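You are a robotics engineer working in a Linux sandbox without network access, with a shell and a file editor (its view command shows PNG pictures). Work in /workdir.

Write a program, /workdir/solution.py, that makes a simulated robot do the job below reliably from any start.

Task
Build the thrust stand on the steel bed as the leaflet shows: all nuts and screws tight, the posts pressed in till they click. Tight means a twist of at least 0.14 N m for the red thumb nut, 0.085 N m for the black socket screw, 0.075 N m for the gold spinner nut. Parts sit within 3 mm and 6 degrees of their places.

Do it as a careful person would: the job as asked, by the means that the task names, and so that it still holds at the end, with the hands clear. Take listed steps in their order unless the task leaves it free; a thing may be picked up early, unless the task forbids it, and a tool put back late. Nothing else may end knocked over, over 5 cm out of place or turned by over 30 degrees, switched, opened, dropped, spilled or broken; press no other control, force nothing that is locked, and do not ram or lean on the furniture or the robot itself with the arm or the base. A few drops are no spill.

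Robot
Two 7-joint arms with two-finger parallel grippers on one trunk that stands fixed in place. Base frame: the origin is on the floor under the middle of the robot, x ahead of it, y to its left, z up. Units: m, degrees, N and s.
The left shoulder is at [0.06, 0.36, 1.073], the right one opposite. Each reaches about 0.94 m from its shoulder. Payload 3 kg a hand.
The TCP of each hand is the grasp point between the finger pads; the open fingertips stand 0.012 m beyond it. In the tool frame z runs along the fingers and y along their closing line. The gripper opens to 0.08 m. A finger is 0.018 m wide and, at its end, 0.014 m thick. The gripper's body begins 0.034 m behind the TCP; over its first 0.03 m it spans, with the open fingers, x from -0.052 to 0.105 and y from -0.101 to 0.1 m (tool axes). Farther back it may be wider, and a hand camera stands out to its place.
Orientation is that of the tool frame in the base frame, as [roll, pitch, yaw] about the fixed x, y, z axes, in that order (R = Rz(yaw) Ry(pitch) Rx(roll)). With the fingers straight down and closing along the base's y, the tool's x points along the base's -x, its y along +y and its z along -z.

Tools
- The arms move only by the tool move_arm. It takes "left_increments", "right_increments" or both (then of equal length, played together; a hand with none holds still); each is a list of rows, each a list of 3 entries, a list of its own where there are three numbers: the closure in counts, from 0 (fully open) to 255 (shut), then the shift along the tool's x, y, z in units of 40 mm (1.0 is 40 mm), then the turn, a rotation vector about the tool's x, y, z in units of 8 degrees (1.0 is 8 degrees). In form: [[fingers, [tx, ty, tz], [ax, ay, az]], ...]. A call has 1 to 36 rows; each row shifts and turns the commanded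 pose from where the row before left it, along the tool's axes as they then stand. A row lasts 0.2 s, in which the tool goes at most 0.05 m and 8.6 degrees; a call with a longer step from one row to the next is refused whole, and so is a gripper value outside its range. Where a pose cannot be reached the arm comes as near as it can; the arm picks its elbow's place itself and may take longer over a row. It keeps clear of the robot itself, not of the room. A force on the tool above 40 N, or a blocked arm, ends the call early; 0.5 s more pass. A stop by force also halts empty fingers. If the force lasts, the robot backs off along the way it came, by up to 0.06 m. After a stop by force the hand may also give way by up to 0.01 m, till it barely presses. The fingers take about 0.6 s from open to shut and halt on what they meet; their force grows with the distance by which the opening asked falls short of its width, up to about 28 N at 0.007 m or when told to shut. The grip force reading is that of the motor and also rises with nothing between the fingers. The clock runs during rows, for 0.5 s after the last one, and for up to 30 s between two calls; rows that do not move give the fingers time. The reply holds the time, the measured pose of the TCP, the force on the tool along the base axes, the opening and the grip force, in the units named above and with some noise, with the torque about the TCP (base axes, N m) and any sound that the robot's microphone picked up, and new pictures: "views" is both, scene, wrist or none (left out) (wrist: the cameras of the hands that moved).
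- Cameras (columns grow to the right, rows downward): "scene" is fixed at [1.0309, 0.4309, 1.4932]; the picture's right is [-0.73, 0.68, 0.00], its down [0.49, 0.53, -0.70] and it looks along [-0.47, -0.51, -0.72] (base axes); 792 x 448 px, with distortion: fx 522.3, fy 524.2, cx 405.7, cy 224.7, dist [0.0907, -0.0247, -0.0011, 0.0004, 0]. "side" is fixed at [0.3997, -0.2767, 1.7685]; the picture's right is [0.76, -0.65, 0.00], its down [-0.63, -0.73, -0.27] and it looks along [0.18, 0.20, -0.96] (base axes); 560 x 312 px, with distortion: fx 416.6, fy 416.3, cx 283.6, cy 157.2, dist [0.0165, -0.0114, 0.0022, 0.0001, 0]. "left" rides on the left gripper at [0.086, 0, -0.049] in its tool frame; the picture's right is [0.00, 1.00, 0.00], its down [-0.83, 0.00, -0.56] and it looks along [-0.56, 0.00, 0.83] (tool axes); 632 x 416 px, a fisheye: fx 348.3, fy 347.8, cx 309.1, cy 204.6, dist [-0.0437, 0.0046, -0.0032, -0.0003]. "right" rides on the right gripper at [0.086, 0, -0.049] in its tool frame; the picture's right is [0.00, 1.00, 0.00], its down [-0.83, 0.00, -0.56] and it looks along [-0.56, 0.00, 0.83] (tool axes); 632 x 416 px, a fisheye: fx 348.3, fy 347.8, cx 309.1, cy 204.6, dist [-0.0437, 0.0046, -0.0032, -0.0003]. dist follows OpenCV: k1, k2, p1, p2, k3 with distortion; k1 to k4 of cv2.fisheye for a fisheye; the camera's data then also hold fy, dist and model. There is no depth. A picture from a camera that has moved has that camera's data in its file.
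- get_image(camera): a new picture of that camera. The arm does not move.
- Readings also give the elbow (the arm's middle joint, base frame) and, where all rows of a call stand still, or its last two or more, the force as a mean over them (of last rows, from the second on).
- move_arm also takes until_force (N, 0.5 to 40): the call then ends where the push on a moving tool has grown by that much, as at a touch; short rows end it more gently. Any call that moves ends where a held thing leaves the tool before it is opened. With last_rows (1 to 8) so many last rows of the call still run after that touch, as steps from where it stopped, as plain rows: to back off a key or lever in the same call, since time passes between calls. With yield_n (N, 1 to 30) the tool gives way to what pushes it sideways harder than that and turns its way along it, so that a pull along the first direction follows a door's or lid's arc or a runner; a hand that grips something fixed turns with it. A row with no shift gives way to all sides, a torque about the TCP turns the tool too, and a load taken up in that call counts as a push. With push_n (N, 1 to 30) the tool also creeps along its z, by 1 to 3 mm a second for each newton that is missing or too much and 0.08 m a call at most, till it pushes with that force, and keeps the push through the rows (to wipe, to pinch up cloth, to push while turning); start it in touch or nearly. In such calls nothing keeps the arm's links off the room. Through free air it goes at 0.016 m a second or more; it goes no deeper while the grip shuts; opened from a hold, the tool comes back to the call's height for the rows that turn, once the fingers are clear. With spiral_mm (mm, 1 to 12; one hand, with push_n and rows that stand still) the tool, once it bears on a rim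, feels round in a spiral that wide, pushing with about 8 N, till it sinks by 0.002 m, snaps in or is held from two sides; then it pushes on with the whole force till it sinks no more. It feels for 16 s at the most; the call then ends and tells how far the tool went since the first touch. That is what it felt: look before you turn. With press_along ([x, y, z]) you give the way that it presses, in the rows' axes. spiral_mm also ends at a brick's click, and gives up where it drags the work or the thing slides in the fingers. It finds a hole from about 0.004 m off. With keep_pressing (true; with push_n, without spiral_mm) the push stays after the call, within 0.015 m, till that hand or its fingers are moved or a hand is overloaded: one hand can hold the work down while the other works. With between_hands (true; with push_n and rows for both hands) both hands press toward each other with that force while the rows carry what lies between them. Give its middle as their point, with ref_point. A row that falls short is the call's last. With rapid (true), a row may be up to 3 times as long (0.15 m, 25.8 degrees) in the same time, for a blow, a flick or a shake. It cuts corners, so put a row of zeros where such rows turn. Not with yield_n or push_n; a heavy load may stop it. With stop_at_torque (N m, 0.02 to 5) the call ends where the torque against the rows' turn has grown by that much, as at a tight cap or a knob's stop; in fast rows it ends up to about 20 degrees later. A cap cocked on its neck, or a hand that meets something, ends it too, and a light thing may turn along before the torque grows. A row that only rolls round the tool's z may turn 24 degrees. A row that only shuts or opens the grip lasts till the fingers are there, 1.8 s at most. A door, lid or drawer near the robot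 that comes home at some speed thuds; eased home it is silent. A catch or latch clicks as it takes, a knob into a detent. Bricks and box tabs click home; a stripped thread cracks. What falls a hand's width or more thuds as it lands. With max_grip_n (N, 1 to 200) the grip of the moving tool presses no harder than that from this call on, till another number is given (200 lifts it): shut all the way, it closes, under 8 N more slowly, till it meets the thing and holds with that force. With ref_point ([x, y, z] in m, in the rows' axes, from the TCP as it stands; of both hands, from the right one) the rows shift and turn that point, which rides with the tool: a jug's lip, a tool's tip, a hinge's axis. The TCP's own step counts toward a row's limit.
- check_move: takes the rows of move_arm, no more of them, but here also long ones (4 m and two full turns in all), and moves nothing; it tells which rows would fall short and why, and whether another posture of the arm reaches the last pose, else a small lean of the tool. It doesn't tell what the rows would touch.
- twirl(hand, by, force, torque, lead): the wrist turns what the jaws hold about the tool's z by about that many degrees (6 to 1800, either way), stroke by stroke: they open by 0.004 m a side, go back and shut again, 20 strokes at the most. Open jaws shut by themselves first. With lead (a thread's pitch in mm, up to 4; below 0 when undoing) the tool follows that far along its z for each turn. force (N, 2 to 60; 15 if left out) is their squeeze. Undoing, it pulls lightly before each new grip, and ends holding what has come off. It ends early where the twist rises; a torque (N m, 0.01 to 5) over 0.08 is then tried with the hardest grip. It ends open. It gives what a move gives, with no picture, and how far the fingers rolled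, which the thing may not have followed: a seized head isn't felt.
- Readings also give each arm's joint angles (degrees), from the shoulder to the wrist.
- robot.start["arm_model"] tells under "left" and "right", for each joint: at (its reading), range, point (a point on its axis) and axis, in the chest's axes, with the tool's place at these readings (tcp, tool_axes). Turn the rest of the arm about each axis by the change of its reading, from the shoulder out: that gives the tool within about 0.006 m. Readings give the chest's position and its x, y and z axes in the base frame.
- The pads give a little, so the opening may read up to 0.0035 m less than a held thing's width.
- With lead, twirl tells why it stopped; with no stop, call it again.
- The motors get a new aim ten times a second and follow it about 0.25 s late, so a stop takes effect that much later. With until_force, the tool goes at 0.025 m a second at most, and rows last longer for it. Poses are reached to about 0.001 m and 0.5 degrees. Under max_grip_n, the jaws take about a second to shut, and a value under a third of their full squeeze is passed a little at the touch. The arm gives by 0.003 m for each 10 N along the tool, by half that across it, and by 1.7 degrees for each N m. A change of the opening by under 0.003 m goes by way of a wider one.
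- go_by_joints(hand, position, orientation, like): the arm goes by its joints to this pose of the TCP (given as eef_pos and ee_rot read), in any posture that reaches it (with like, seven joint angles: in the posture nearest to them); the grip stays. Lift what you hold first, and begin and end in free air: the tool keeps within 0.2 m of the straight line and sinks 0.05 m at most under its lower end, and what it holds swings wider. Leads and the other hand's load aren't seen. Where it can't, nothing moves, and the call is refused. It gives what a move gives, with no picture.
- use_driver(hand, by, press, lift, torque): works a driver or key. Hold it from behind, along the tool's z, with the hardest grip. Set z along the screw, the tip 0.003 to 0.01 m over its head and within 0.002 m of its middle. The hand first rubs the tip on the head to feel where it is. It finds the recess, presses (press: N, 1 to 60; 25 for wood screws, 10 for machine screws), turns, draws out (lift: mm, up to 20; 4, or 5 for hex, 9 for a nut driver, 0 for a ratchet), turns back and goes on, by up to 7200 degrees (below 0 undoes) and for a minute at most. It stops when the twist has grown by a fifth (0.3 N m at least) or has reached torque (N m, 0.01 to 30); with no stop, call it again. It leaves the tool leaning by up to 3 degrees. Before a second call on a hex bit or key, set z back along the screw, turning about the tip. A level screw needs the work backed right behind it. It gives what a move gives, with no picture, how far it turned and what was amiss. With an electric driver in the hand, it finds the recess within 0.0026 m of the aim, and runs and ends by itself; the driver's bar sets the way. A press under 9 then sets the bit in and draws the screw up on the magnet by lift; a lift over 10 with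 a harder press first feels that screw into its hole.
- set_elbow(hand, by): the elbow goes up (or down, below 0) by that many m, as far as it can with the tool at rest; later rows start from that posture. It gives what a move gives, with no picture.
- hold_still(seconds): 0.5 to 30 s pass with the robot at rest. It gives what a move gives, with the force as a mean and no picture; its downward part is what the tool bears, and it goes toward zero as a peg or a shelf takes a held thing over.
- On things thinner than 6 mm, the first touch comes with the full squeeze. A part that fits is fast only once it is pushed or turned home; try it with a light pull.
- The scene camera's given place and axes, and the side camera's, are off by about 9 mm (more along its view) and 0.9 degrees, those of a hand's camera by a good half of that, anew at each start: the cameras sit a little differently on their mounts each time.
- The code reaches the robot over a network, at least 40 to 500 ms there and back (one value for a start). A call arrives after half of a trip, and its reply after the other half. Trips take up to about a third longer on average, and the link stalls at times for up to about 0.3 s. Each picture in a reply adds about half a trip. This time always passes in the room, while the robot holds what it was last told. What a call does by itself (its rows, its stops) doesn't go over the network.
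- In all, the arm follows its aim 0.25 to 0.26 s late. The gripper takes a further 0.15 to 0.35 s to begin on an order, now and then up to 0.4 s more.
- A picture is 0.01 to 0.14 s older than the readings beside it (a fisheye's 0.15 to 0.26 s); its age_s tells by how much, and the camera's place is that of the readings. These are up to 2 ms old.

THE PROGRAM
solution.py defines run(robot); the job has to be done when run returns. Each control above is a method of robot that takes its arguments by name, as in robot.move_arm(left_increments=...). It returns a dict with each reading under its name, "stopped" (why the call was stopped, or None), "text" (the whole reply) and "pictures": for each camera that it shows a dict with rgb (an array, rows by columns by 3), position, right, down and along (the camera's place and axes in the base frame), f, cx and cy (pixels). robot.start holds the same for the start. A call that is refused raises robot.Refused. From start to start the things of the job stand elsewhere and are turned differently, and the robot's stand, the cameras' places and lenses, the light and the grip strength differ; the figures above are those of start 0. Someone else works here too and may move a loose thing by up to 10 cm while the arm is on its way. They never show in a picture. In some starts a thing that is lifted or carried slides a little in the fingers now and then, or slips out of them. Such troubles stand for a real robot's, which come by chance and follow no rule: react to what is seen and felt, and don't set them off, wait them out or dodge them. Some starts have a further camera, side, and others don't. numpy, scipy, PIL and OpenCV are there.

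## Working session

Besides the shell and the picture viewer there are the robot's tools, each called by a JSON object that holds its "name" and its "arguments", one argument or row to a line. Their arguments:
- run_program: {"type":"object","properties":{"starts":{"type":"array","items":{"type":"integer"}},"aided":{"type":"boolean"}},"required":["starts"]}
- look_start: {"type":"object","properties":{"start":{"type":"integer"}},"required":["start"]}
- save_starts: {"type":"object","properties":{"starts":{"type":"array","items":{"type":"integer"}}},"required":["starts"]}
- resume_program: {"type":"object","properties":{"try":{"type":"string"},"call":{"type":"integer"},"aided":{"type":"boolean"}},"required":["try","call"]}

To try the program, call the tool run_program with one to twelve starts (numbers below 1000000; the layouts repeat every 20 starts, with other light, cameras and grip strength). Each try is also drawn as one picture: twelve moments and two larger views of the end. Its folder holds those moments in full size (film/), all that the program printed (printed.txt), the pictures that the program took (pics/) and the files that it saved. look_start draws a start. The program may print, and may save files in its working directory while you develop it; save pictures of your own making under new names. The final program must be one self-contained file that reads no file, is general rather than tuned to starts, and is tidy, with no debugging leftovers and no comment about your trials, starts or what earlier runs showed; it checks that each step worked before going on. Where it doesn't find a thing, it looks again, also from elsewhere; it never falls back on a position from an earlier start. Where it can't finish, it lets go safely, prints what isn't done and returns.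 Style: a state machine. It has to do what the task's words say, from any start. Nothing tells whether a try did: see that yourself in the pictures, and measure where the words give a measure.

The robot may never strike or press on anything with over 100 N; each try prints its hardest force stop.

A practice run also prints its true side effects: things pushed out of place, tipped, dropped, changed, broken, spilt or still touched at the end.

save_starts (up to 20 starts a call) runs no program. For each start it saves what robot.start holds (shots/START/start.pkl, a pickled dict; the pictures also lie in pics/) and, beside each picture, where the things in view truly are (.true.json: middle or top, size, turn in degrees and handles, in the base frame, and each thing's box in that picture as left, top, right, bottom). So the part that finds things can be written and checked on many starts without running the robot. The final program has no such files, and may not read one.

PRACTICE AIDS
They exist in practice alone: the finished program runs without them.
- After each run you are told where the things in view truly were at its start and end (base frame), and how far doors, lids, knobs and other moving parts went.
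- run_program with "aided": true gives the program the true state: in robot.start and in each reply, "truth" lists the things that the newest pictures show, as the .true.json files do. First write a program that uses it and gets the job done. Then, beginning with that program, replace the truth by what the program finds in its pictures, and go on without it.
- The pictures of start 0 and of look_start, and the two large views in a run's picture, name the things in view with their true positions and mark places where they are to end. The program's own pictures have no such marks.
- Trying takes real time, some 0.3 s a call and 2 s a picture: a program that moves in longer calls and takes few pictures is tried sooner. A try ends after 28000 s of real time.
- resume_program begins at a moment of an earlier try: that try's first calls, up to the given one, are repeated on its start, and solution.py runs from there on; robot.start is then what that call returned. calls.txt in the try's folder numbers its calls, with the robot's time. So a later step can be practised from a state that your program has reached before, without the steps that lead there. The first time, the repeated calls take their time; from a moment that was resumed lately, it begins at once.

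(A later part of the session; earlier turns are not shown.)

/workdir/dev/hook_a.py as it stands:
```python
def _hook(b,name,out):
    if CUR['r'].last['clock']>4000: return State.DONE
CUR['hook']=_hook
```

```bash
cd /workdir/dev; wc -l p*.py tap.py tail.py hook_a.py; cat build.sh
```

```text
    88 p1_geometry.py
   247 p2_shapes.py
   408 p3_vision.py
   216 p4_arm.py
   163 p5_bench.py
   153 p6_plan.py
   733 p7_job.py
    23 tap.py
    84 tail.py
     3 hook_a.py
  2118 total
#!/bin/bash
# build.sh            -> plain program;  build.sh dev [extra.py] -> with logging tail
cd /workdir/dev
cat p[0-9]*.py > ../solution.py
if [ "$1" = dev ]; then cat tap.py tail.py $2 >> ../solution.py; fi
python3 -m py_compile ../solution.py && wc -l ../solution.py
```

```bash
cd /workdir/dev; cat p7_job.py
```

```text
# --------------------------------------------------------------------------
# The job, as the leaflet shows it
# --------------------------------------------------------------------------

@dataclass(eq=False)
class Step:
    """One part and its place. Lengths are in millimetres."""
    part: str
    base: str
    place: tuple          # in the frame of the base
    entry: float          # height over the place at which the part meets its guide
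    loose: float = 0.0    # height at which it rests till it is fastened
    bias: float = 0.0     # degrees by which it is set against the drag of a later nut
    lead: float = 0.0     # pitch of a nut that the fingers turn
    torque: float = 0.0   # twist that tightens it
    push: float = 0.0     # force that presses it home
    presses: tuple = ()   # points of the part for a fingertip to press on

    @property
    def perches(self):
        """Whether the part would fall off if it were let go before its first turns."""
        return self.entry - self.loose < 2


DRIVER_HOME = Step("driver", "driver stand", (0, 0, 4), 40)
DRIVER_ASIDE = Step("driver", "driver stand", (-92, 0, 3), 11)
LEAFLET_STEPS = (
    Step("spacer", "bed", (np.mean(STUDS), 0, 0), 46),
    Step("load cell", "bed", (0, 0, 12), 34),
    *(Step("thumb nut", "bed", (x, 0, 34), 12, loose=6.5, lead=1.0, torque=0.2) for x in STUDS),
    Step("motor", "load cell", (0, 0, 14), 8),
    *(Step("screw", "load cell", (x, 0, 16), 12, loose=5, torque=0.13) for x in sorted(SCREW_HOLES)),
    DRIVER_HOME,
    Step("propeller", "load cell", (0, 0, 48), 14, bias=2),
    Step("spinner nut", "load cell", (0, 0, 57), 5.5, loose=4.5, lead=0.8, torque=0.12),
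    *(Step("post", "bed", (x, y, -8), 8, loose=1.7, push=20, presses=((0, 0, 75.5),)) for x, y in GUARD_SPOTS),
    Step("guard ring", "bed", (0, 0, 55.5), 12, push=9, presses=tuple((x, y, 16) for x, y in GUARD_SPOTS)),
)
SCREW_STEPS = [step for step in LEAFLET_STEPS if step.part == "screw"]
LOOSE_PARTS = ("guard ring", "load cell", "motor", "spacer", "propeller", "thumb nut", "spinner nut", "screw")
PEG_HEIGHT = 13 * MM

FIRST_LOOKS = ((0.5, -0.25), (0.5, 0.0), (0.6, -0.2), (0.5, -0.4))
PARKING = {"left": pointing_down((0.30, 0.62, 1.15)), "right": pointing_down((0.40, -0.36, 1.12))}
SURVEY_LOOKS = ((-0.1, -0.22, -25), (-0.1, 0.0, -25), (-0.1, 0.24, -25),
                (0.1, 0.24, -10), (0.1, 0.0, -10), (0.1, -0.22, -10))
CALIBRATION_LOOKS = ((0.2, -90, 0), (0.15, -90, -25), (0.2, 0, 15), (0.2, 0, -30),
                     (0.15, 90, -25), (0.2, 90, 0), (0.18, 170, -15))
MOUNT_DOUBT = spread(5, 5, 7, 0.6, 0.6, 0.6)
HOVER = 70 * MM
MOST_SETBACKS = 12


class State(enum.Enum):
    PREPARE = enum.auto()
    SURVEY = enum.auto()
    NEXT_STEP = enum.auto()
    LOCATE = enum.auto()
    GRIP = enum.auto()
    STAGE = enum.auto()
    DRIVE = enum.auto()
    CARRY = enum.auto()
    SET_IN = enum.auto()
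    CHECK = enum.auto()
    TWIRL = enum.auto()
    PRESS = enum.auto()
    RECOVER = enum.auto()
    INSPECT = enum.auto()
    GIVE_UP = enum.auto()
    DONE = enum.auto()


class Builder:
    """The state machine. Each state is the method of its name and returns the next state."""

    def __init__(self, robot):
        self.right, self.left = Hand(robot, "right"), Hand(robot, "left")
        self.hand = self.right
        self.bench = Bench()
        self.first_view = None
        self.surveyed = False
        self.step = self.thing = self.goal = None
        self.agenda = list(LEAFLET_STEPS)
        self.seated = {}       # step -> the thing that sits at its place
        self.fastened = set()
        self.done = set()
        self.twirls = []       # for each twirl of the present nut, whether the twist stopped it
        self.setbacks = 0

    def run(self):
        state = State.PREPARE
        while state is not State.DONE:
            try:
                state = getattr(self, state.name.lower())()
            except Trouble as trouble:
                print(f"Setback: {trouble}.")
                if isinstance(trouble, Dropped):
                    self.lose(self.hand.load, apply(self.hand.pose @ self.hand.hold, self.hand.load.kind.shape.centre))
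                    self.hand.load = None
                self.setbacks += 1
                state = State.RECOVER
            if self.setbacks > MOST_SETBACKS and state is not State.DONE:
                state = State.GIVE_UP

    # ---- Looking -----------------------------------------------------------

    def look_at(self, target, reach, yaw=0.0, tilt=0.0):
        """A list with one view of the point, or with none if the hand can't get there."""
        tool = plan_view(self.bench, self.right, target, reach, yaw, tilt)
        if tool is None:
            return []
        self.right.ask_opening(FULL_OPENING)
        travel(self.bench, self.right, tool)
        return [self.right.look()]

    def look_twice_at(self, target, reach):
        yaw = wrap(yaw_of(self.right.aim) - 180)
        return self.look_at(target, reach, yaw, -10) + self.look_at(target, reach, yaw - math.copysign(90, yaw - 30), 0)

    def look_round(self, yaw=0.0):
        middle = self.bench.named("bed")[0].centre
        return [view for x, y, tilt in SURVEY_LOOKS
                for view in self.look_at((middle[0] + x, middle[1] + y, self.bench.height), 0.3, yaw, tilt)]

    def find_loose_parts(self, views):
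        """Gives a pose to each loose part that has none yet and shows in the views."""
        bench = self.bench
        for name in LOOSE_PARTS:
            missing = [thing for thing in bench.named(name) if thing.pose is None]
            support = PEG_HEIGHT * (name == "propeller")
            fits = bench.detect(KINDS[name], views, bench.area(), support, count=6 * len(missing)) if missing else []
            for thing in missing:
                score, pose = best_of([fit for fit in fits if bench.overlap(thing.kind.shape, fit[1]) < 2 * MM])
                thing.pose = pose if score > SURE_MERIT else None

    def calibrate(self, views, reaches, marks_only=False):
        """Fits the camera's mount and the bed together; what else is known moves with the bed."""
        bed = self.bench.named("bed")[0]
        pose = refine(BED, bed.pose, views, bed.pose, spread(10, 10, 5, yaw=2), self.bench.blockers(bed),
                      reaches, marks_only, MOUNT_DOUBT)
        correction = pose @ inverse(bed.pose)
        for thing in self.bench.known():
            thing.pose = correction @ thing.pose
        self.bench.height = pose[2, 3] - 10 * MM

    def track(self, views):
        """Keeps the places of the bed and the holders under the hand up to date."""
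        hand = self.hand
        held = [(hand.load.kind.shape, hand.pose @ hand.hold)] if hand.load else []
        for base in self.bench.known():
            below = np.hypot(*(base.centre - hand.pose[:3, 3])[:2]) < base.kind.shape.radius
            if views and below and base.kind.name in ("bed", "rack", "driver stand"):
                self.bench.track(base, views, held)

    def measure(self, thing):
        """Takes the place of a part on which others are to sit."""
        views = self.look_twice_at(apply(thing.pose, (0, 0, 0.02)), 0.15)
        self.track(views)
        shape, blockers = thing.kind.shape, self.bench.blockers(thing)
        level = flat(*thing.pose[:2, 3], self.bench.height + 22 * MM, yaw_of(thing.pose))
        score, pose = settle_on(thing.kind, level, views, blockers, 3) if views else (0, None)
        if score < LEAST_MERIT:
            raise Trouble(f"the {thing.kind.name} can't be seen in its place")
        thing.pose = refine(shape, pose, views, pose, spread(0.5, 0.5, yaw=0.3), blockers, (1.5, 1, 1), True)

    def holders(self, kind):
        """Poses in which a thing of a kind would stand in a holder or sit on its guide."""
        poses = []
        if kind.name == "post":
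            poses += [rack.pose @ shift(x * MM, 0, 6 * MM) for rack in self.bench.named("rack") for x in RACK_HOLES]
        if kind.name == "driver":
            poses += [self.place(DRIVER_HOME), self.place(DRIVER_ASIDE)]
        elif self.step and self.step.part == kind.name:
            poses += [raised(self.place(self.step), height * MM) for height in np.arange(0, self.step.entry + 5, 5)]
        taken = [thing.pose for thing in self.bench.known() if thing.kind is kind]
        return [pose for pose in poses if all(distance(pose, other) > 8 * MM for other in taken)]

    def fit_in_holder(self, kind, pose, views, skip=None):
        lean = min(8.0, 0.4 / kind.shape.radius)
        yaw = lean * (kind.period > 0)
        return fit_within(kind.shape, pose, views, self.bench.blockers(skip), kind.shape.centre * (1, 1, 0),
                          spread(0, 0, 3, lean / 2, lean / 2, yaw), spread(0.6, 0.6, 2, lean / 2, lean / 2, yaw))

    def candidates(self, kind, views, area):
        """(merit, pose) pairs for all ways in which a thing may lie in an area, best first."""
        fits = [self.fit_in_holder(kind, pose, nearest_views(pose[:3, 3] + kind.shape.centre, views) or views)
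                for pose in self.holders(kind) if common_area(area, area_round(pose[:3, 3], 5 * MM))]
        supports = [(0.0, common_area(area, self.bench.area()))]
        for name, height in (("bed", 10 * MM), ("propeller stand", PEG_HEIGHT), ("load cell", 44 * MM)):
            for below in self.bench.named(name):
                if below.pose is not None and (name != "load cell" or below in self.seated.values()):
                    corners = apply(below.pose, below.kind.shape.corners)
                    supports.append((height, common_area(area, zip(corners.min(0), corners.max(0)))))
        for (height, part), fall in itertools.product(supports, ((0, 0), *kind.falls)):
            if part:
                fits += self.bench.detect(kind, views, part, height, fall, count=4)
        return sorted(fits, key=lambda fit: -fit[0])

    def examine(self, thing, pose):
        """Looks closely at a spot where the thing may be; gives the best merit and pose."""
        kind, shape = thing.kind, thing.kind.shape
        middle = apply(pose, shape.centre)
        thing.pose = pose
        try:
            views = self.look_twice_at(middle, 0.13 + 0.7 * shape.radius)
        finally:
            thing.pose = None
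        fits = self.candidates(kind, views, area_round(middle, 15 * MM)) if views else []
        for _, start in fits[:2] + [(0, pose)] * bool(views):
            score, propped = fit_within(shape, start, views, self.bench.blockers(), shape.centre,
                                        spread(3, 3, 6, 8, 8), spread(3, 3, 5, 10, 10, 5))
            fits.append((score - 0.1, propped))
        return best_of(fits)

    def look_at_load(self):
        """Brings the pose of the held thing up to date; tells how far it has shifted."""
        hand, shape = self.hand, self.hand.load.kind.shape
        view = hand.look()
        score, pose = fit_in_fingers(shape, hand.pose @ hand.hold, view, hand.grasp.contact)
        before = hand.hold
        if score > LEAST_MERIT:
            hand.hold = inverse(hand.pose) @ pose
        self.track([view])
        return np.linalg.norm(apply(hand.hold, shape.corners) - apply(before, shape.corners), axis=1).max()

    # ---- Places ------------------------------------------------------------

    def place(self, step):
        return self.bench.named(step.base)[0].pose @ shift(*(np.array(step.place) * MM))

    def goals(self):
        """The poses in which the present part may be set in, and their costs."""
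        step, period = self.step, self.thing.kind.period
        yaws = np.arange(0, 360, period or 7.5)
        rest = raised(self.place(step), step.loose * MM)
        costs = 10.0 * (np.abs(wrap(yaws)) > 10) * (step.part == "driver")
        return np.array([rest @ turn("z", yaw + step.bias) for yaw in yaws]), costs

    def sits(self, step, pose, height_mm):
        """Whether a pose is at the step's place, or no more than so high over it."""
        relative, kind = inverse(self.place(step)) @ pose, KINDS[step.part]
        turned = abs(wrap(yaw_of(relative), kind.period)) if kind.period else 0.0
        heights = apply(relative, kind.shape.corners)[:, 2] - kind.shape.corners[:, 2]
        return (np.hypot(*relative[:2, 3]) < 2.5 * MM and turned < 5 and lean_of(relative) < 10
                and -5 * MM < heights.mean() < height_mm * MM and heights.max() < (height_mm + 2) * MM)

    def is_in(self, pose):
        """Whether the present part is far enough in to be fastened, or to stay."""
        step = self.step
        return self.sits(step, pose, step.entry + 1.5 if step.lead or step.presses else step.loose + 2)

    def is_threaded(self, step):
        """Whether a nut or screw was last known to be some way along its thread."""
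        return step.torque and self.sits(step, self.seated[step].pose, step.loose - 1.5)

    def staging_goals(self, hand):
        """Poses on a free spot of the mat in which the present part can be set down, and their costs."""
        thing, bench = self.thing, self.bench
        kind, relief = thing.kind, bench.relief(thing)
        free = cv2.distanceTransform(np.uint8(relief.layers[0] < bench.height + MM), cv2.DIST_L2, 5) * relief.CELL
        (front, back), (right, left) = bench.mat
        inset = kind.shape.radius + 20 * MM
        spots = np.mgrid[front + inset:back - inset:0.01, right + 0.12:left - inset:0.01].reshape(2, -1).T
        merits = np.minimum(free[tuple(relief.cells(spots).T)], inset + 40 * MM)
        for reaching in {hand, self.right}:
            span = np.linalg.norm(spots - reaching.arm.points[0, :2], axis=1)
            merits -= np.maximum(0, np.abs(span - 0.55) - 0.13) + 0.01 * np.abs(span - 0.55)
        rests = [(0, resting(kind.shape))]
        if thing.pose is not None and lean_of(thing.pose) > 30:
            leans = [lean for lean in (-kind.rights_itself, kind.rights_itself) if lean]
            rests += [(3, resting(kind.shape, *fall)) for lean in leans for fall in ((lean, 0), (0, lean))]
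            rests += [(20, resting(kind.shape, *fall)) for fall in kind.falls[:1] if lean_of(thing.pose) > 150 > max(fall)]
        options = list(itertools.product(rests, range(0, 360, 15)))
        spot = spots[merits.argmax()]
        return (np.array([flat(*spot, bench.height, yaw) @ rest for (_, rest), yaw in options]),
                np.array([float(cost) for (cost, _), _ in options]))

    def driver_is_in_the_way(self):
        driver = self.bench.named("driver")[0]
        return (self.thing is not driver and driver.pose is not None and self.sits(DRIVER_HOME, driver.pose, 5)
                and distance(driver.pose, self.thing.pose) < 0.14)

    def plan_driver_detour(self):
        """Has the driver wait in a spare hole of its stand till the present step is done."""
        self.agenda.insert(self.agenda.index(self.step), replace(DRIVER_ASIDE))
        if DRIVER_HOME in self.done:
            self.done.remove(DRIVER_HOME)
< truncated lines 290-421 >
...     bench.add("driver", bench.named("driver stand")[0].pose @ shift(z=4 * MM))
        for pose in self.holders(KINDS["post"]):
            bench.add("post", pose)
        for step in LEAFLET_STEPS:
            if step.part in LOOSE_PARTS:
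                bench.add(step.part)
        self.find_loose_parts(views)
        for yaw in (60, -60):
            if len(bench.known()) < len(bench.things):
                self.find_loose_parts(self.look_round(yaw))
        for propeller in (thing for thing in bench.named("propeller") if thing.pose is not None):
            score, pose = best_of(bench.detect(KINDS["propeller stand"], views, area_round(propeller.centre, 0.04)))
            bench.add("propeller stand", pose if score > LEAST_MERIT / 2 else None)
        bench.unseen_height = 0.0
        bed = bench.named("bed")[0]
        close = [view for reach, yaw, tilt in CALIBRATION_LOOKS for view in self.look_at(bed.pose[:3, 3], reach, yaw, tilt)]
        self.calibrate(views + close, (8, 6, 4, 3, 2, 1.5, 1))
        self.calibrate(views + close, (2, 1.5, 1, 1), marks_only=True)
        if len(close) < 3 or merit(BED, bed.pose, close, bench.blockers(bed)) < SURE_MERIT:
            raise Trouble("the views of the bed do not agree")
        bench.find_mat(views)
        self.surveyed = True
        return State.NEXT_STEP

    def next_step(self):
        waiting = [step for step in self.agenda if step not in self.done]
        if not waiting:
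            return State.INSPECT
        step = waiting[0]
        if step is not self.step:
            if step.part == "motor":
                self.measure(self.bench.named(step.base)[0])
            self.step, self.setbacks, self.twirls = step, 0, []
        if step in self.seated:
            self.thing = self.seated[step]
            return State.CHECK
        spare = [thing for thing in self.bench.named(step.part) if thing not in self.seated.values()]
        just_lost = [thing for thing in spare if thing.pose is None and thing.last_seen is not None]
        self.thing = (just_lost or sorted(spare, key=lambda thing: 999 if thing.pose is None else lean_of(thing.pose) // 20))[0]
        return State.LOCATE if self.thing.pose is None else State.GRIP

    def locate(self):
        """Searches for the present part: where it was last, then all over the bench."""
        thing = self.thing
        for nearby in (True, False)[thing.last_seen is None:]:
            if nearby:
                views = self.look_twice_at((*thing.last_seen[:2], self.bench.height + 20 * MM), 0.27)
                area = area_round(thing.last_seen, 0.13)
            else:
                views, area = self.look_round(yaw=(0, 45, -45)[self.setbacks % 3]), self.bench.area()
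            examined = []
            for score, pose in self.candidates(thing.kind, views, area) if views else ():
                middle = apply(pose, thing.kind.shape.centre)
                if score < LEAST_MERIT / 2 or len(examined) == 3:
                    break
                if all(np.linalg.norm(middle - other) > 20 * MM for other in examined):
                    examined.append(middle)
                    score, pose = self.examine(thing, pose)
                    if score > SURE_MERIT - 0.015 * self.setbacks:
                        thing.pose = pose
                        return self.after_seating(pose) if self.is_in(pose) else State.NEXT_STEP
        self.setbacks += 2
        raise Trouble(f"the {thing.kind.name} can't be found")

    def grip(self):
        """Looks at the part once more from just above, and picks it up."""
        hand, thing, looked = self.hand, self.thing, False
        for _ in range(4):
            grasp = plan_grasp(self.bench, hand, thing, *self.goals(), end_on=self.step.perches)
            if grasp is None:
                return State.STAGE
            hover = raised(thing.pose @ inverse(grasp.approach), HOVER)
            looked &= distance(hand.aim, hover) < 8 * MM and angle_between(hand.aim, hover) < 10
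            hand.ask_opening(grasp.opening)
            travel(self.bench, hand, hover)
            if looked:
                break
            views, looked = [hand.look()], True
            self.track(views)
            if thing.kind.shape.height > 50 * MM and lean_of(thing.pose) < 20:
                score, pose = self.fit_in_holder(thing.kind, thing.pose, views, thing)
            else:
                score, pose = settle_on(thing.kind, thing.pose, views, self.bench.blockers(thing), 4)
            if score < (LEAST_MERIT if self.setbacks else SURE_MERIT):
                self.lose(thing, thing.centre)
                raise Trouble(f"the {thing.kind.name} is no longer where it was")
            thing.pose = pose
        else:
            raise Trouble(f"no steady view of the {thing.kind.name} was had")
        self.pick_up(grasp)
        self.look_at_load()
        return State.DRIVE if self.step is DRIVER_HOME else State.CARRY

    def stage(self):
        """Moves a part that can't go straight to its place to a free spot, upright if it can."""
        if self.driver_is_in_the_way():
            self.plan_driver_detour()
            return State.NEXT_STEP
        self.setbacks += 1
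        for hand in (self.right, self.left):
            grasp = plan_grasp(self.bench, hand, self.thing, *self.staging_goals(hand))
            if grasp is not None:
                break
        else:
            self.lose(self.thing, self.thing.centre)
            raise Trouble(f"no hand can get at the {self.step.part}")
        if hand is self.left:
            self.park(self.right)
        self.hand = hand
        hand.ask_opening(grasp.opening)
        travel(self.bench, hand, raised(self.thing.pose @ inverse(grasp.approach), HOVER))
        self.pick_up(grasp)
        self.put_aside()
        return State.RECOVER

    def drive(self):
        """Tightens the next loose screw with the driver that the hand holds."""
        hand = self.hand
        step = next((step for step in SCREW_STEPS if step not in self.fastened), None)
        if step not in self.seated or lean_of(hand.hold) < 170:
            return State.CARRY

        def head():
            return apply(self.place(step), (0, 0, SCREW.height))

        def over_head(yaw):
            return pointing_down(head() + (step.loose + 4.5) * MM * UP, yaw) @ shift(*-hand.hold[:3, 3])

        yaws = range(0, 360, 15)
        index = easiest(self.bench, hand, [over_head(yaw) for yaw in yaws], hand.opening)
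        if index is None:
            raise Trouble("the driver can't be brought over the screw")
        travel(self.bench, hand, raised(over_head(yaws[index]), 30 * MM))
        self.look_at_load()
        if lean_of(hand.hold) < 177.5:
            self.setbacks += 1
            return State.CARRY
        start, tip = over_head(yaws[index]), hand.hold[:3, 3]
        if not self.come_down_to(start):
            raise Trouble("the driver's tip met something over the screw")
        hand.home_in(start, tip)
        stopped = self.turn_screw(step, tip)
        if not stopped:
            hand.lower(20 * MM)
        depth = head()[2] - apply(hand.pose, tip)[2]
        hand.rise(40 * MM)
        if stopped and depth > 1.5 * MM:
            self.seated[step].pose = self.place(step)
            self.fastened.add(step)
            return State.DRIVE
        if depth > 4 * MM and not self.is_threaded(step):
            self.lose(self.seated[step], head())
            self.done.discard(step)
            raise Trouble("the screw is no longer in its hole")
        raise Trouble("the screw is not tight yet")

    def carry(self):
        """Takes the part to above its place and sees how it sits in the fingers."""
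        step = self.step
        for _ in range(3):
            goal = self.carry_over(*self.goals(), (step.entry - step.loose + 35) * MM)
            if goal is None:
                break
            self.goal = inverse(self.place(step)) @ goal
            if self.look_at_load() < 4 * MM:
                if self.holds_end_on() or not step.perches:
                    return State.SET_IN
                break
        self.put_aside()
        raise Trouble(f"the {step.part} has to be gripped anew")

    def set_in(self):
        """Lowers the part on to its guide, feels it in and lets go."""
        hand, step, centre = self.hand, self.step, self.thing.kind.shape.centre
        goal, guided = self.place(step) @ self.goal, (step.entry - step.loose) * MM
        tool = goal @ inverse(hand.hold)
        start = raised(tool, guided + 3 * MM)

        def height():
            return (apply(hand.pose @ hand.hold, centre) - apply(goal, centre))[2]

        hand.follow([raised(tool, hand.aim[2, 3] - tool[2, 3])])
        if hand.lower(hand.aim[2, 3] - start[2, 3]) and height() > guided + 5 * MM:
            raise Trouble(f"the {step.part} touched something too early")
        hand.home_in(start, apply(hand.hold, centre * (1, 1, 0)))
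        hand.sounds = ""
        hand.lower(height() + 2 * MM, stride=2 * MM)
        if height() > max(guided - 2.5 * MM, 2 * MM):
            hand.push_down(step.push or 7, spiral_mm=min(6, 3 + self.setbacks))
        elif step.push or height() > 1.5 * MM:
            hand.push_down(step.push or 6)
        if height() > 2.5 * MM:
            self.look_at_load()
            if height() > max(2.5 * MM, 0.4 * guided):
                if self.setbacks % 4 == 3 and step.part != "driver":
                    hand.rise(guided + 10 * MM)
                    self.put_aside()
                raise Trouble(f"the {step.part} did not go in")
        self.thing.pose, self.seated[step] = goal, self.thing
        if step.perches:
            hand.load = None
            self.turn_nut()
        hand.let_go(hand.grasp.opening)
        if step.part == "post" and "snap" in hand.sounds:
            self.fastened.add(step)
        hand.rise(60 * MM)
        return State.CHECK

    def check(self):
        """Sees that the part sits at its place. A screw hardly shows on the
        black mount; it has been felt to go in, and the driver will feel it again."""
        step, thing = self.step, self.thing
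        over_it = np.hypot(*(self.hand.pose[:2, 3] - thing.centre[:2])) < thing.kind.shape.radius + 10 * MM
        for from_here in (True, False)[not over_it:]:
            views = [self.hand.look()] if from_here else self.look_twice_at(thing.centre, 0.13 + thing.kind.shape.radius)
            self.track(views)
            if step in SCREW_STEPS:
                return self.after_seating(thing.pose)
            place = self.place(step)
            place = place @ turn("z", yaw_of(inverse(place) @ thing.pose))
            heights = np.arange(0, step.entry + 1, 5) if step.lead else [step.loose / 2]
            score, pose = best_of([self.fit_in_holder(thing.kind, raised(place, height * MM), views, thing)
                                   for height in heights if views])
            if score > SURE_MERIT - 0.08 and self.is_in(pose):
                return self.after_seating(pose)
        if self.is_threaded(step):
            self.setbacks += 1
            return self.after_seating(thing.pose)
        self.lose(thing, thing.centre)
        raise Trouble(f"the {step.part} is not seen at its place")

    def twirl(self):
        """Grips the nut anew and turns it on; it is tight when the twist has stopped it twice running."""
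        hand, step, nut = self.hand, self.step, self.thing
        place = self.place(step)
        spot = (*place[:2, 3], max(nut.pose[2, 3], place[2, 3]) + 15.5 * MM)
        opening = (nut.kind.grips[0][2] + 12) * MM
        tools = [pointing_down(spot, yaw) for yaw in range(0, 360, 15)]
        index = easiest(self.bench, hand, tools, opening, skip=nut)
        if index is None:
            raise Trouble(f"the fingers can't get round the {step.part}")
        hand.ask_opening(opening)
        travel(self.bench, hand, raised(tools[index], 50 * MM))
        if not self.come_down_to(tools[index]):
            raise Trouble(f"the fingers met something on their way to the {step.part}")
        if self.twirls[-1:] == [True] and not self.sits(step, nut.pose, 2.5):
            hand.twirl(-300, step.lead, 2 * step.torque)
            self.setbacks += 2
        self.turn_nut()
        hand.set_opening(opening)
        hand.rise(50 * MM)
        return State.CHECK

    def press(self):
        """Presses the part home with the shut fingers."""
        hand, step, thing = self.hand, self.step, self.thing
        hand.ask_opening(0)
        for point in apply(thing.pose, np.array(step.presses) * MM):
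            tools = [pointing_down(point + 18 * MM * UP, yaw) for yaw in range(0, 360, 30)]
            index = easiest(self.bench, hand, tools, 0)
            if index is None:
                raise Trouble(f"the fingers can't get at the {step.part}")
            travel(self.bench, hand, raised(tools[index], 20 * MM))
            self.come_down_to(tools[index])
            hand.lower((12 + step.entry) * MM, 1.25 * step.push, stride=MM)
            hand.rise(30 * MM)
        self.fastened.add(step)
        self.look_at(thing.centre, 0.13 + thing.kind.shape.radius, wrap(yaw_of(hand.aim) - 180))
        return State.CHECK

    def recover(self):
        """Gets the hands clear and takes the job up again."""
        hand = self.hand
        if hand.pose[2, 3] < self.bench.height + 0.2:
            hand.rise(50 * MM)
        if hand is self.left:
            if hand.load:
                self.put_aside()
            self.park(hand)
            self.hand = self.right
        if not self.surveyed:
            return State.PREPARE
        if self.hand.load:
            return State.DRIVE if self.step is DRIVER_HOME else State.CARRY
        return State.NEXT_STEP

    def inspect(self):
        """Takes a last look at the finished stand and clears the hand away."""
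        views = self.look_twice_at(self.place(LEAFLET_STEPS[-1])[:3, 3], 0.22)
        for step, thing in self.seated.items():
            if step.part in ("propeller", "guard ring") and views:
                _, pose = self.fit_in_holder(thing.kind, thing.pose, views, thing)
                if not self.sits(step, pose, 2):
                    print(f"The {step.part} is not quite at its place.")
        self.park(self.right)
        print("The thrust stand is built.")
        return State.DONE

    def give_up(self):
        """Lets go safely and tells what is not done."""
        for action in (self.put_aside,) * bool(self.hand.load) + (lambda: self.park(self.hand),):
            try:
                action()
            except Trouble as trouble:
                print(f"Setback: {trouble}.")
        undone = [step.part for step in LEAFLET_STEPS
                  if step not in self.done or (step in SCREW_STEPS and step not in self.fastened)]
        print("Not done: " + ", ".join(undone) + ".")
        return State.DONE


def run(robot):
    Builder(robot).run()
```

```bash
cd /workdir/dev; sed -n 286,424p p7_job.py
```

```text
        """Has the driver wait in a spare hole of its stand till the present step is done."""
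        self.agenda.insert(self.agenda.index(self.step), replace(DRIVER_ASIDE))
        if DRIVER_HOME in self.done:
            self.done.remove(DRIVER_HOME)
            self.agenda.remove(DRIVER_HOME)
            self.agenda.insert(self.agenda.index(self.step) + 1, DRIVER_HOME)

    # ---- Handling ----------------------------------------------------------

    def lose(self, thing, last_seen):
        thing.pose, thing.last_seen = None, last_seen
        self.seated = {step: other for step, other in self.seated.items() if other is not thing}

    def park(self, hand):
        travel(self.bench, hand, PARKING[hand.side])

    def come_down_to(self, tool):
        """Brings the open fingers down round something, from above it."""
        hand = self.hand
        touched = hand.lower(hand.aim[2, 3] - tool[2, 3] - 25 * MM)
        if not touched:
            hand.home_in(raised(tool, 25 * MM))
            touched = hand.lower(hand.pose[2, 3] - tool[2, 3])
        return not touched or hand.pose[2, 3] - tool[2, 3] < 1.5 * MM

    def pick_up(self, grasp):
        """Grips the present part from above and lifts it."""
        hand, thing = self.hand, self.thing
        tool = thing.pose @ inverse(grasp.approach)
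        self.lose(thing, thing.centre)
        if not self.come_down_to(tool):
            raise Trouble(f"the fingers met something on their way to the {thing.kind.name}")
        hand.set_opening(0)
        if not -4.5 * MM < hand.opening - grasp.width < 3 * MM or hand.opening < 2 * MM:
            hand.set_opening(grasp.opening)
            raise Trouble(f"the fingers did not get the {thing.kind.name}")
        x, _, z = apply(inverse(hand.pose) @ tool, grasp.contact) - grasp.contact
        hand.load, hand.grasp, hand.hold = thing, grasp, shift(x, 0, z) @ grasp.hold
        if not hand.pull_up(45 * MM):
            hand.let_go(grasp.opening)
            raise Trouble(f"the {thing.kind.name} does not come free")

    def carry_over(self, goals, costs, height):
        """Takes the load to above the best of the goals, and tells which that is."""
        hand = self.hand
        tools = goals @ inverse(hand.hold)
        index = easiest(self.bench, hand, tools, hand.grasp.opening, costs)
        if index is None:
            index = easiest(self.bench, hand, raised(tools, 4 * MM), hand.opening + 4 * MM, costs)
        if index is not None:
            travel(self.bench, hand, raised(tools[index], height))
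            return goals[index]
        return None

    def put_aside(self):
        """Sets the load down on a free spot of the mat."""
        hand, thing = self.hand, self.hand.load
        goal = self.carry_over(*self.staging_goals(hand), 50 * MM)
        hand.lower(56 * MM if goal is not None else hand.pose[2, 3] - self.bench.height, stride=3 * MM)
        self.lose(thing, apply(hand.pose @ hand.hold, thing.kind.shape.centre))
        hand.let_go(hand.grasp.opening)
        hand.rise(HOVER)

    def holds_end_on(self):
        """Whether the load's axis lies along the tool's, as it must to be turned."""
        return lean_of(self.hand.hold) > 177 and np.hypot(*self.hand.hold[:2, 3]) < 3 * MM

    def turn_nut(self):
        """Turns the nut between the fingers on, for as long as one call lasts."""
        hand, step = self.hand, self.step
        hand.twirl(1800, step.lead, step.torque)
        self.twirls.append("torque" in hand.stop)
        if self.twirls[-2:] == [True, True]:
            self.fastened.add(step)
        elif len(self.twirls) > 6:
            self.setbacks += 2

    def turn_screw(self, step, tip):
        """Drives the screw under the tip; tells whether the twist has stopped it."""
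        hand = self.hand
        for _ in range(10):
            hand.work_driver(3600, step.torque)
            if hand.stop:
                break
            self.seated[step].pose = raised(self.place(step), step.loose / 2 * MM)
            hand.follow([pointing_down(apply(hand.pose, tip), yaw_of(hand.pose) - 180) @ shift(*-tip)])
        return "twist" in hand.stop

    def after_seating(self, pose):
        """Notes that the present part sits at its place, and tells what it needs next."""
        step, thing = self.step, self.thing
        thing.pose, self.seated[step] = pose, thing
        if step.lead and step not in self.fastened:
            return State.TWIRL
        if step.presses and step not in self.fastened:
            return State.PRESS
        if (step.lead or step.presses) and not self.sits(step, pose, 1.6):
            self.fastened.discard(step)
            raise Trouble(f"the {step.part} is not right down")
        if step.part == "driver":
            self.seated.pop(step)
            if step is DRIVER_HOME and not self.fastened.issuperset(SCREW_STEPS):
                return State.NEXT_STEP
        self.done.add(step)
        return State.NEXT_STEP

    # ---- The states --------------------------------------------------------

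    def prepare(self):
        """Clears the left arm away and finds the bed."""
        self.bench = Bench()
        self.park(self.left)
        for x, y in FIRST_LOOKS:
            self.right.ask_opening(FULL_OPENING)
            travel(self.bench, self.right, pointing_down((x, y, 1.15), 0, -15) @ shift(*-CAMERA_ON_TOOL))
            self.first_view = self.right.look()
            score, pose = best_of(self.bench.detect(KINDS["bed"], [self.first_view], area_round((0.62, -0.2), 0.4, 0.55)))
            if score > SURE_MERIT:
                self.bench.add("bed", pose)
                self.bench.find_mat([self.first_view])
                return State.SURVEY
        raise Trouble("the steel bed is not in sight")

    def survey(self):
        """Finds everything on the bench, and how the hand's camera sits."""
        bench = self.bench
        bench.unseen_height = KINDS["driver"].shape.height + 15 * MM
        views = [self.first_view] + self.look_round()
        self.calibrate(views, (12, 10, 8, 6, 4, 3, 2, 1.5, 1))
        bench.find_mat(views)
        for name in ("leaflet", "driver stand", "rack"):
            score, pose = best_of(bench.detect(KINDS[name], views, bench.mat, count=8))
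            if score < LEAST_MERIT:
                raise Trouble(f"the {name} is not in sight")
            bench.add(name, pose)
        bench.add("driver", bench.named("driver stand")[0].pose @ shift(z=4 * MM))
        for pose in self.holders(KINDS["post"]):
            bench.add("post", pose)
        for step in LEAFLET_STEPS:
```

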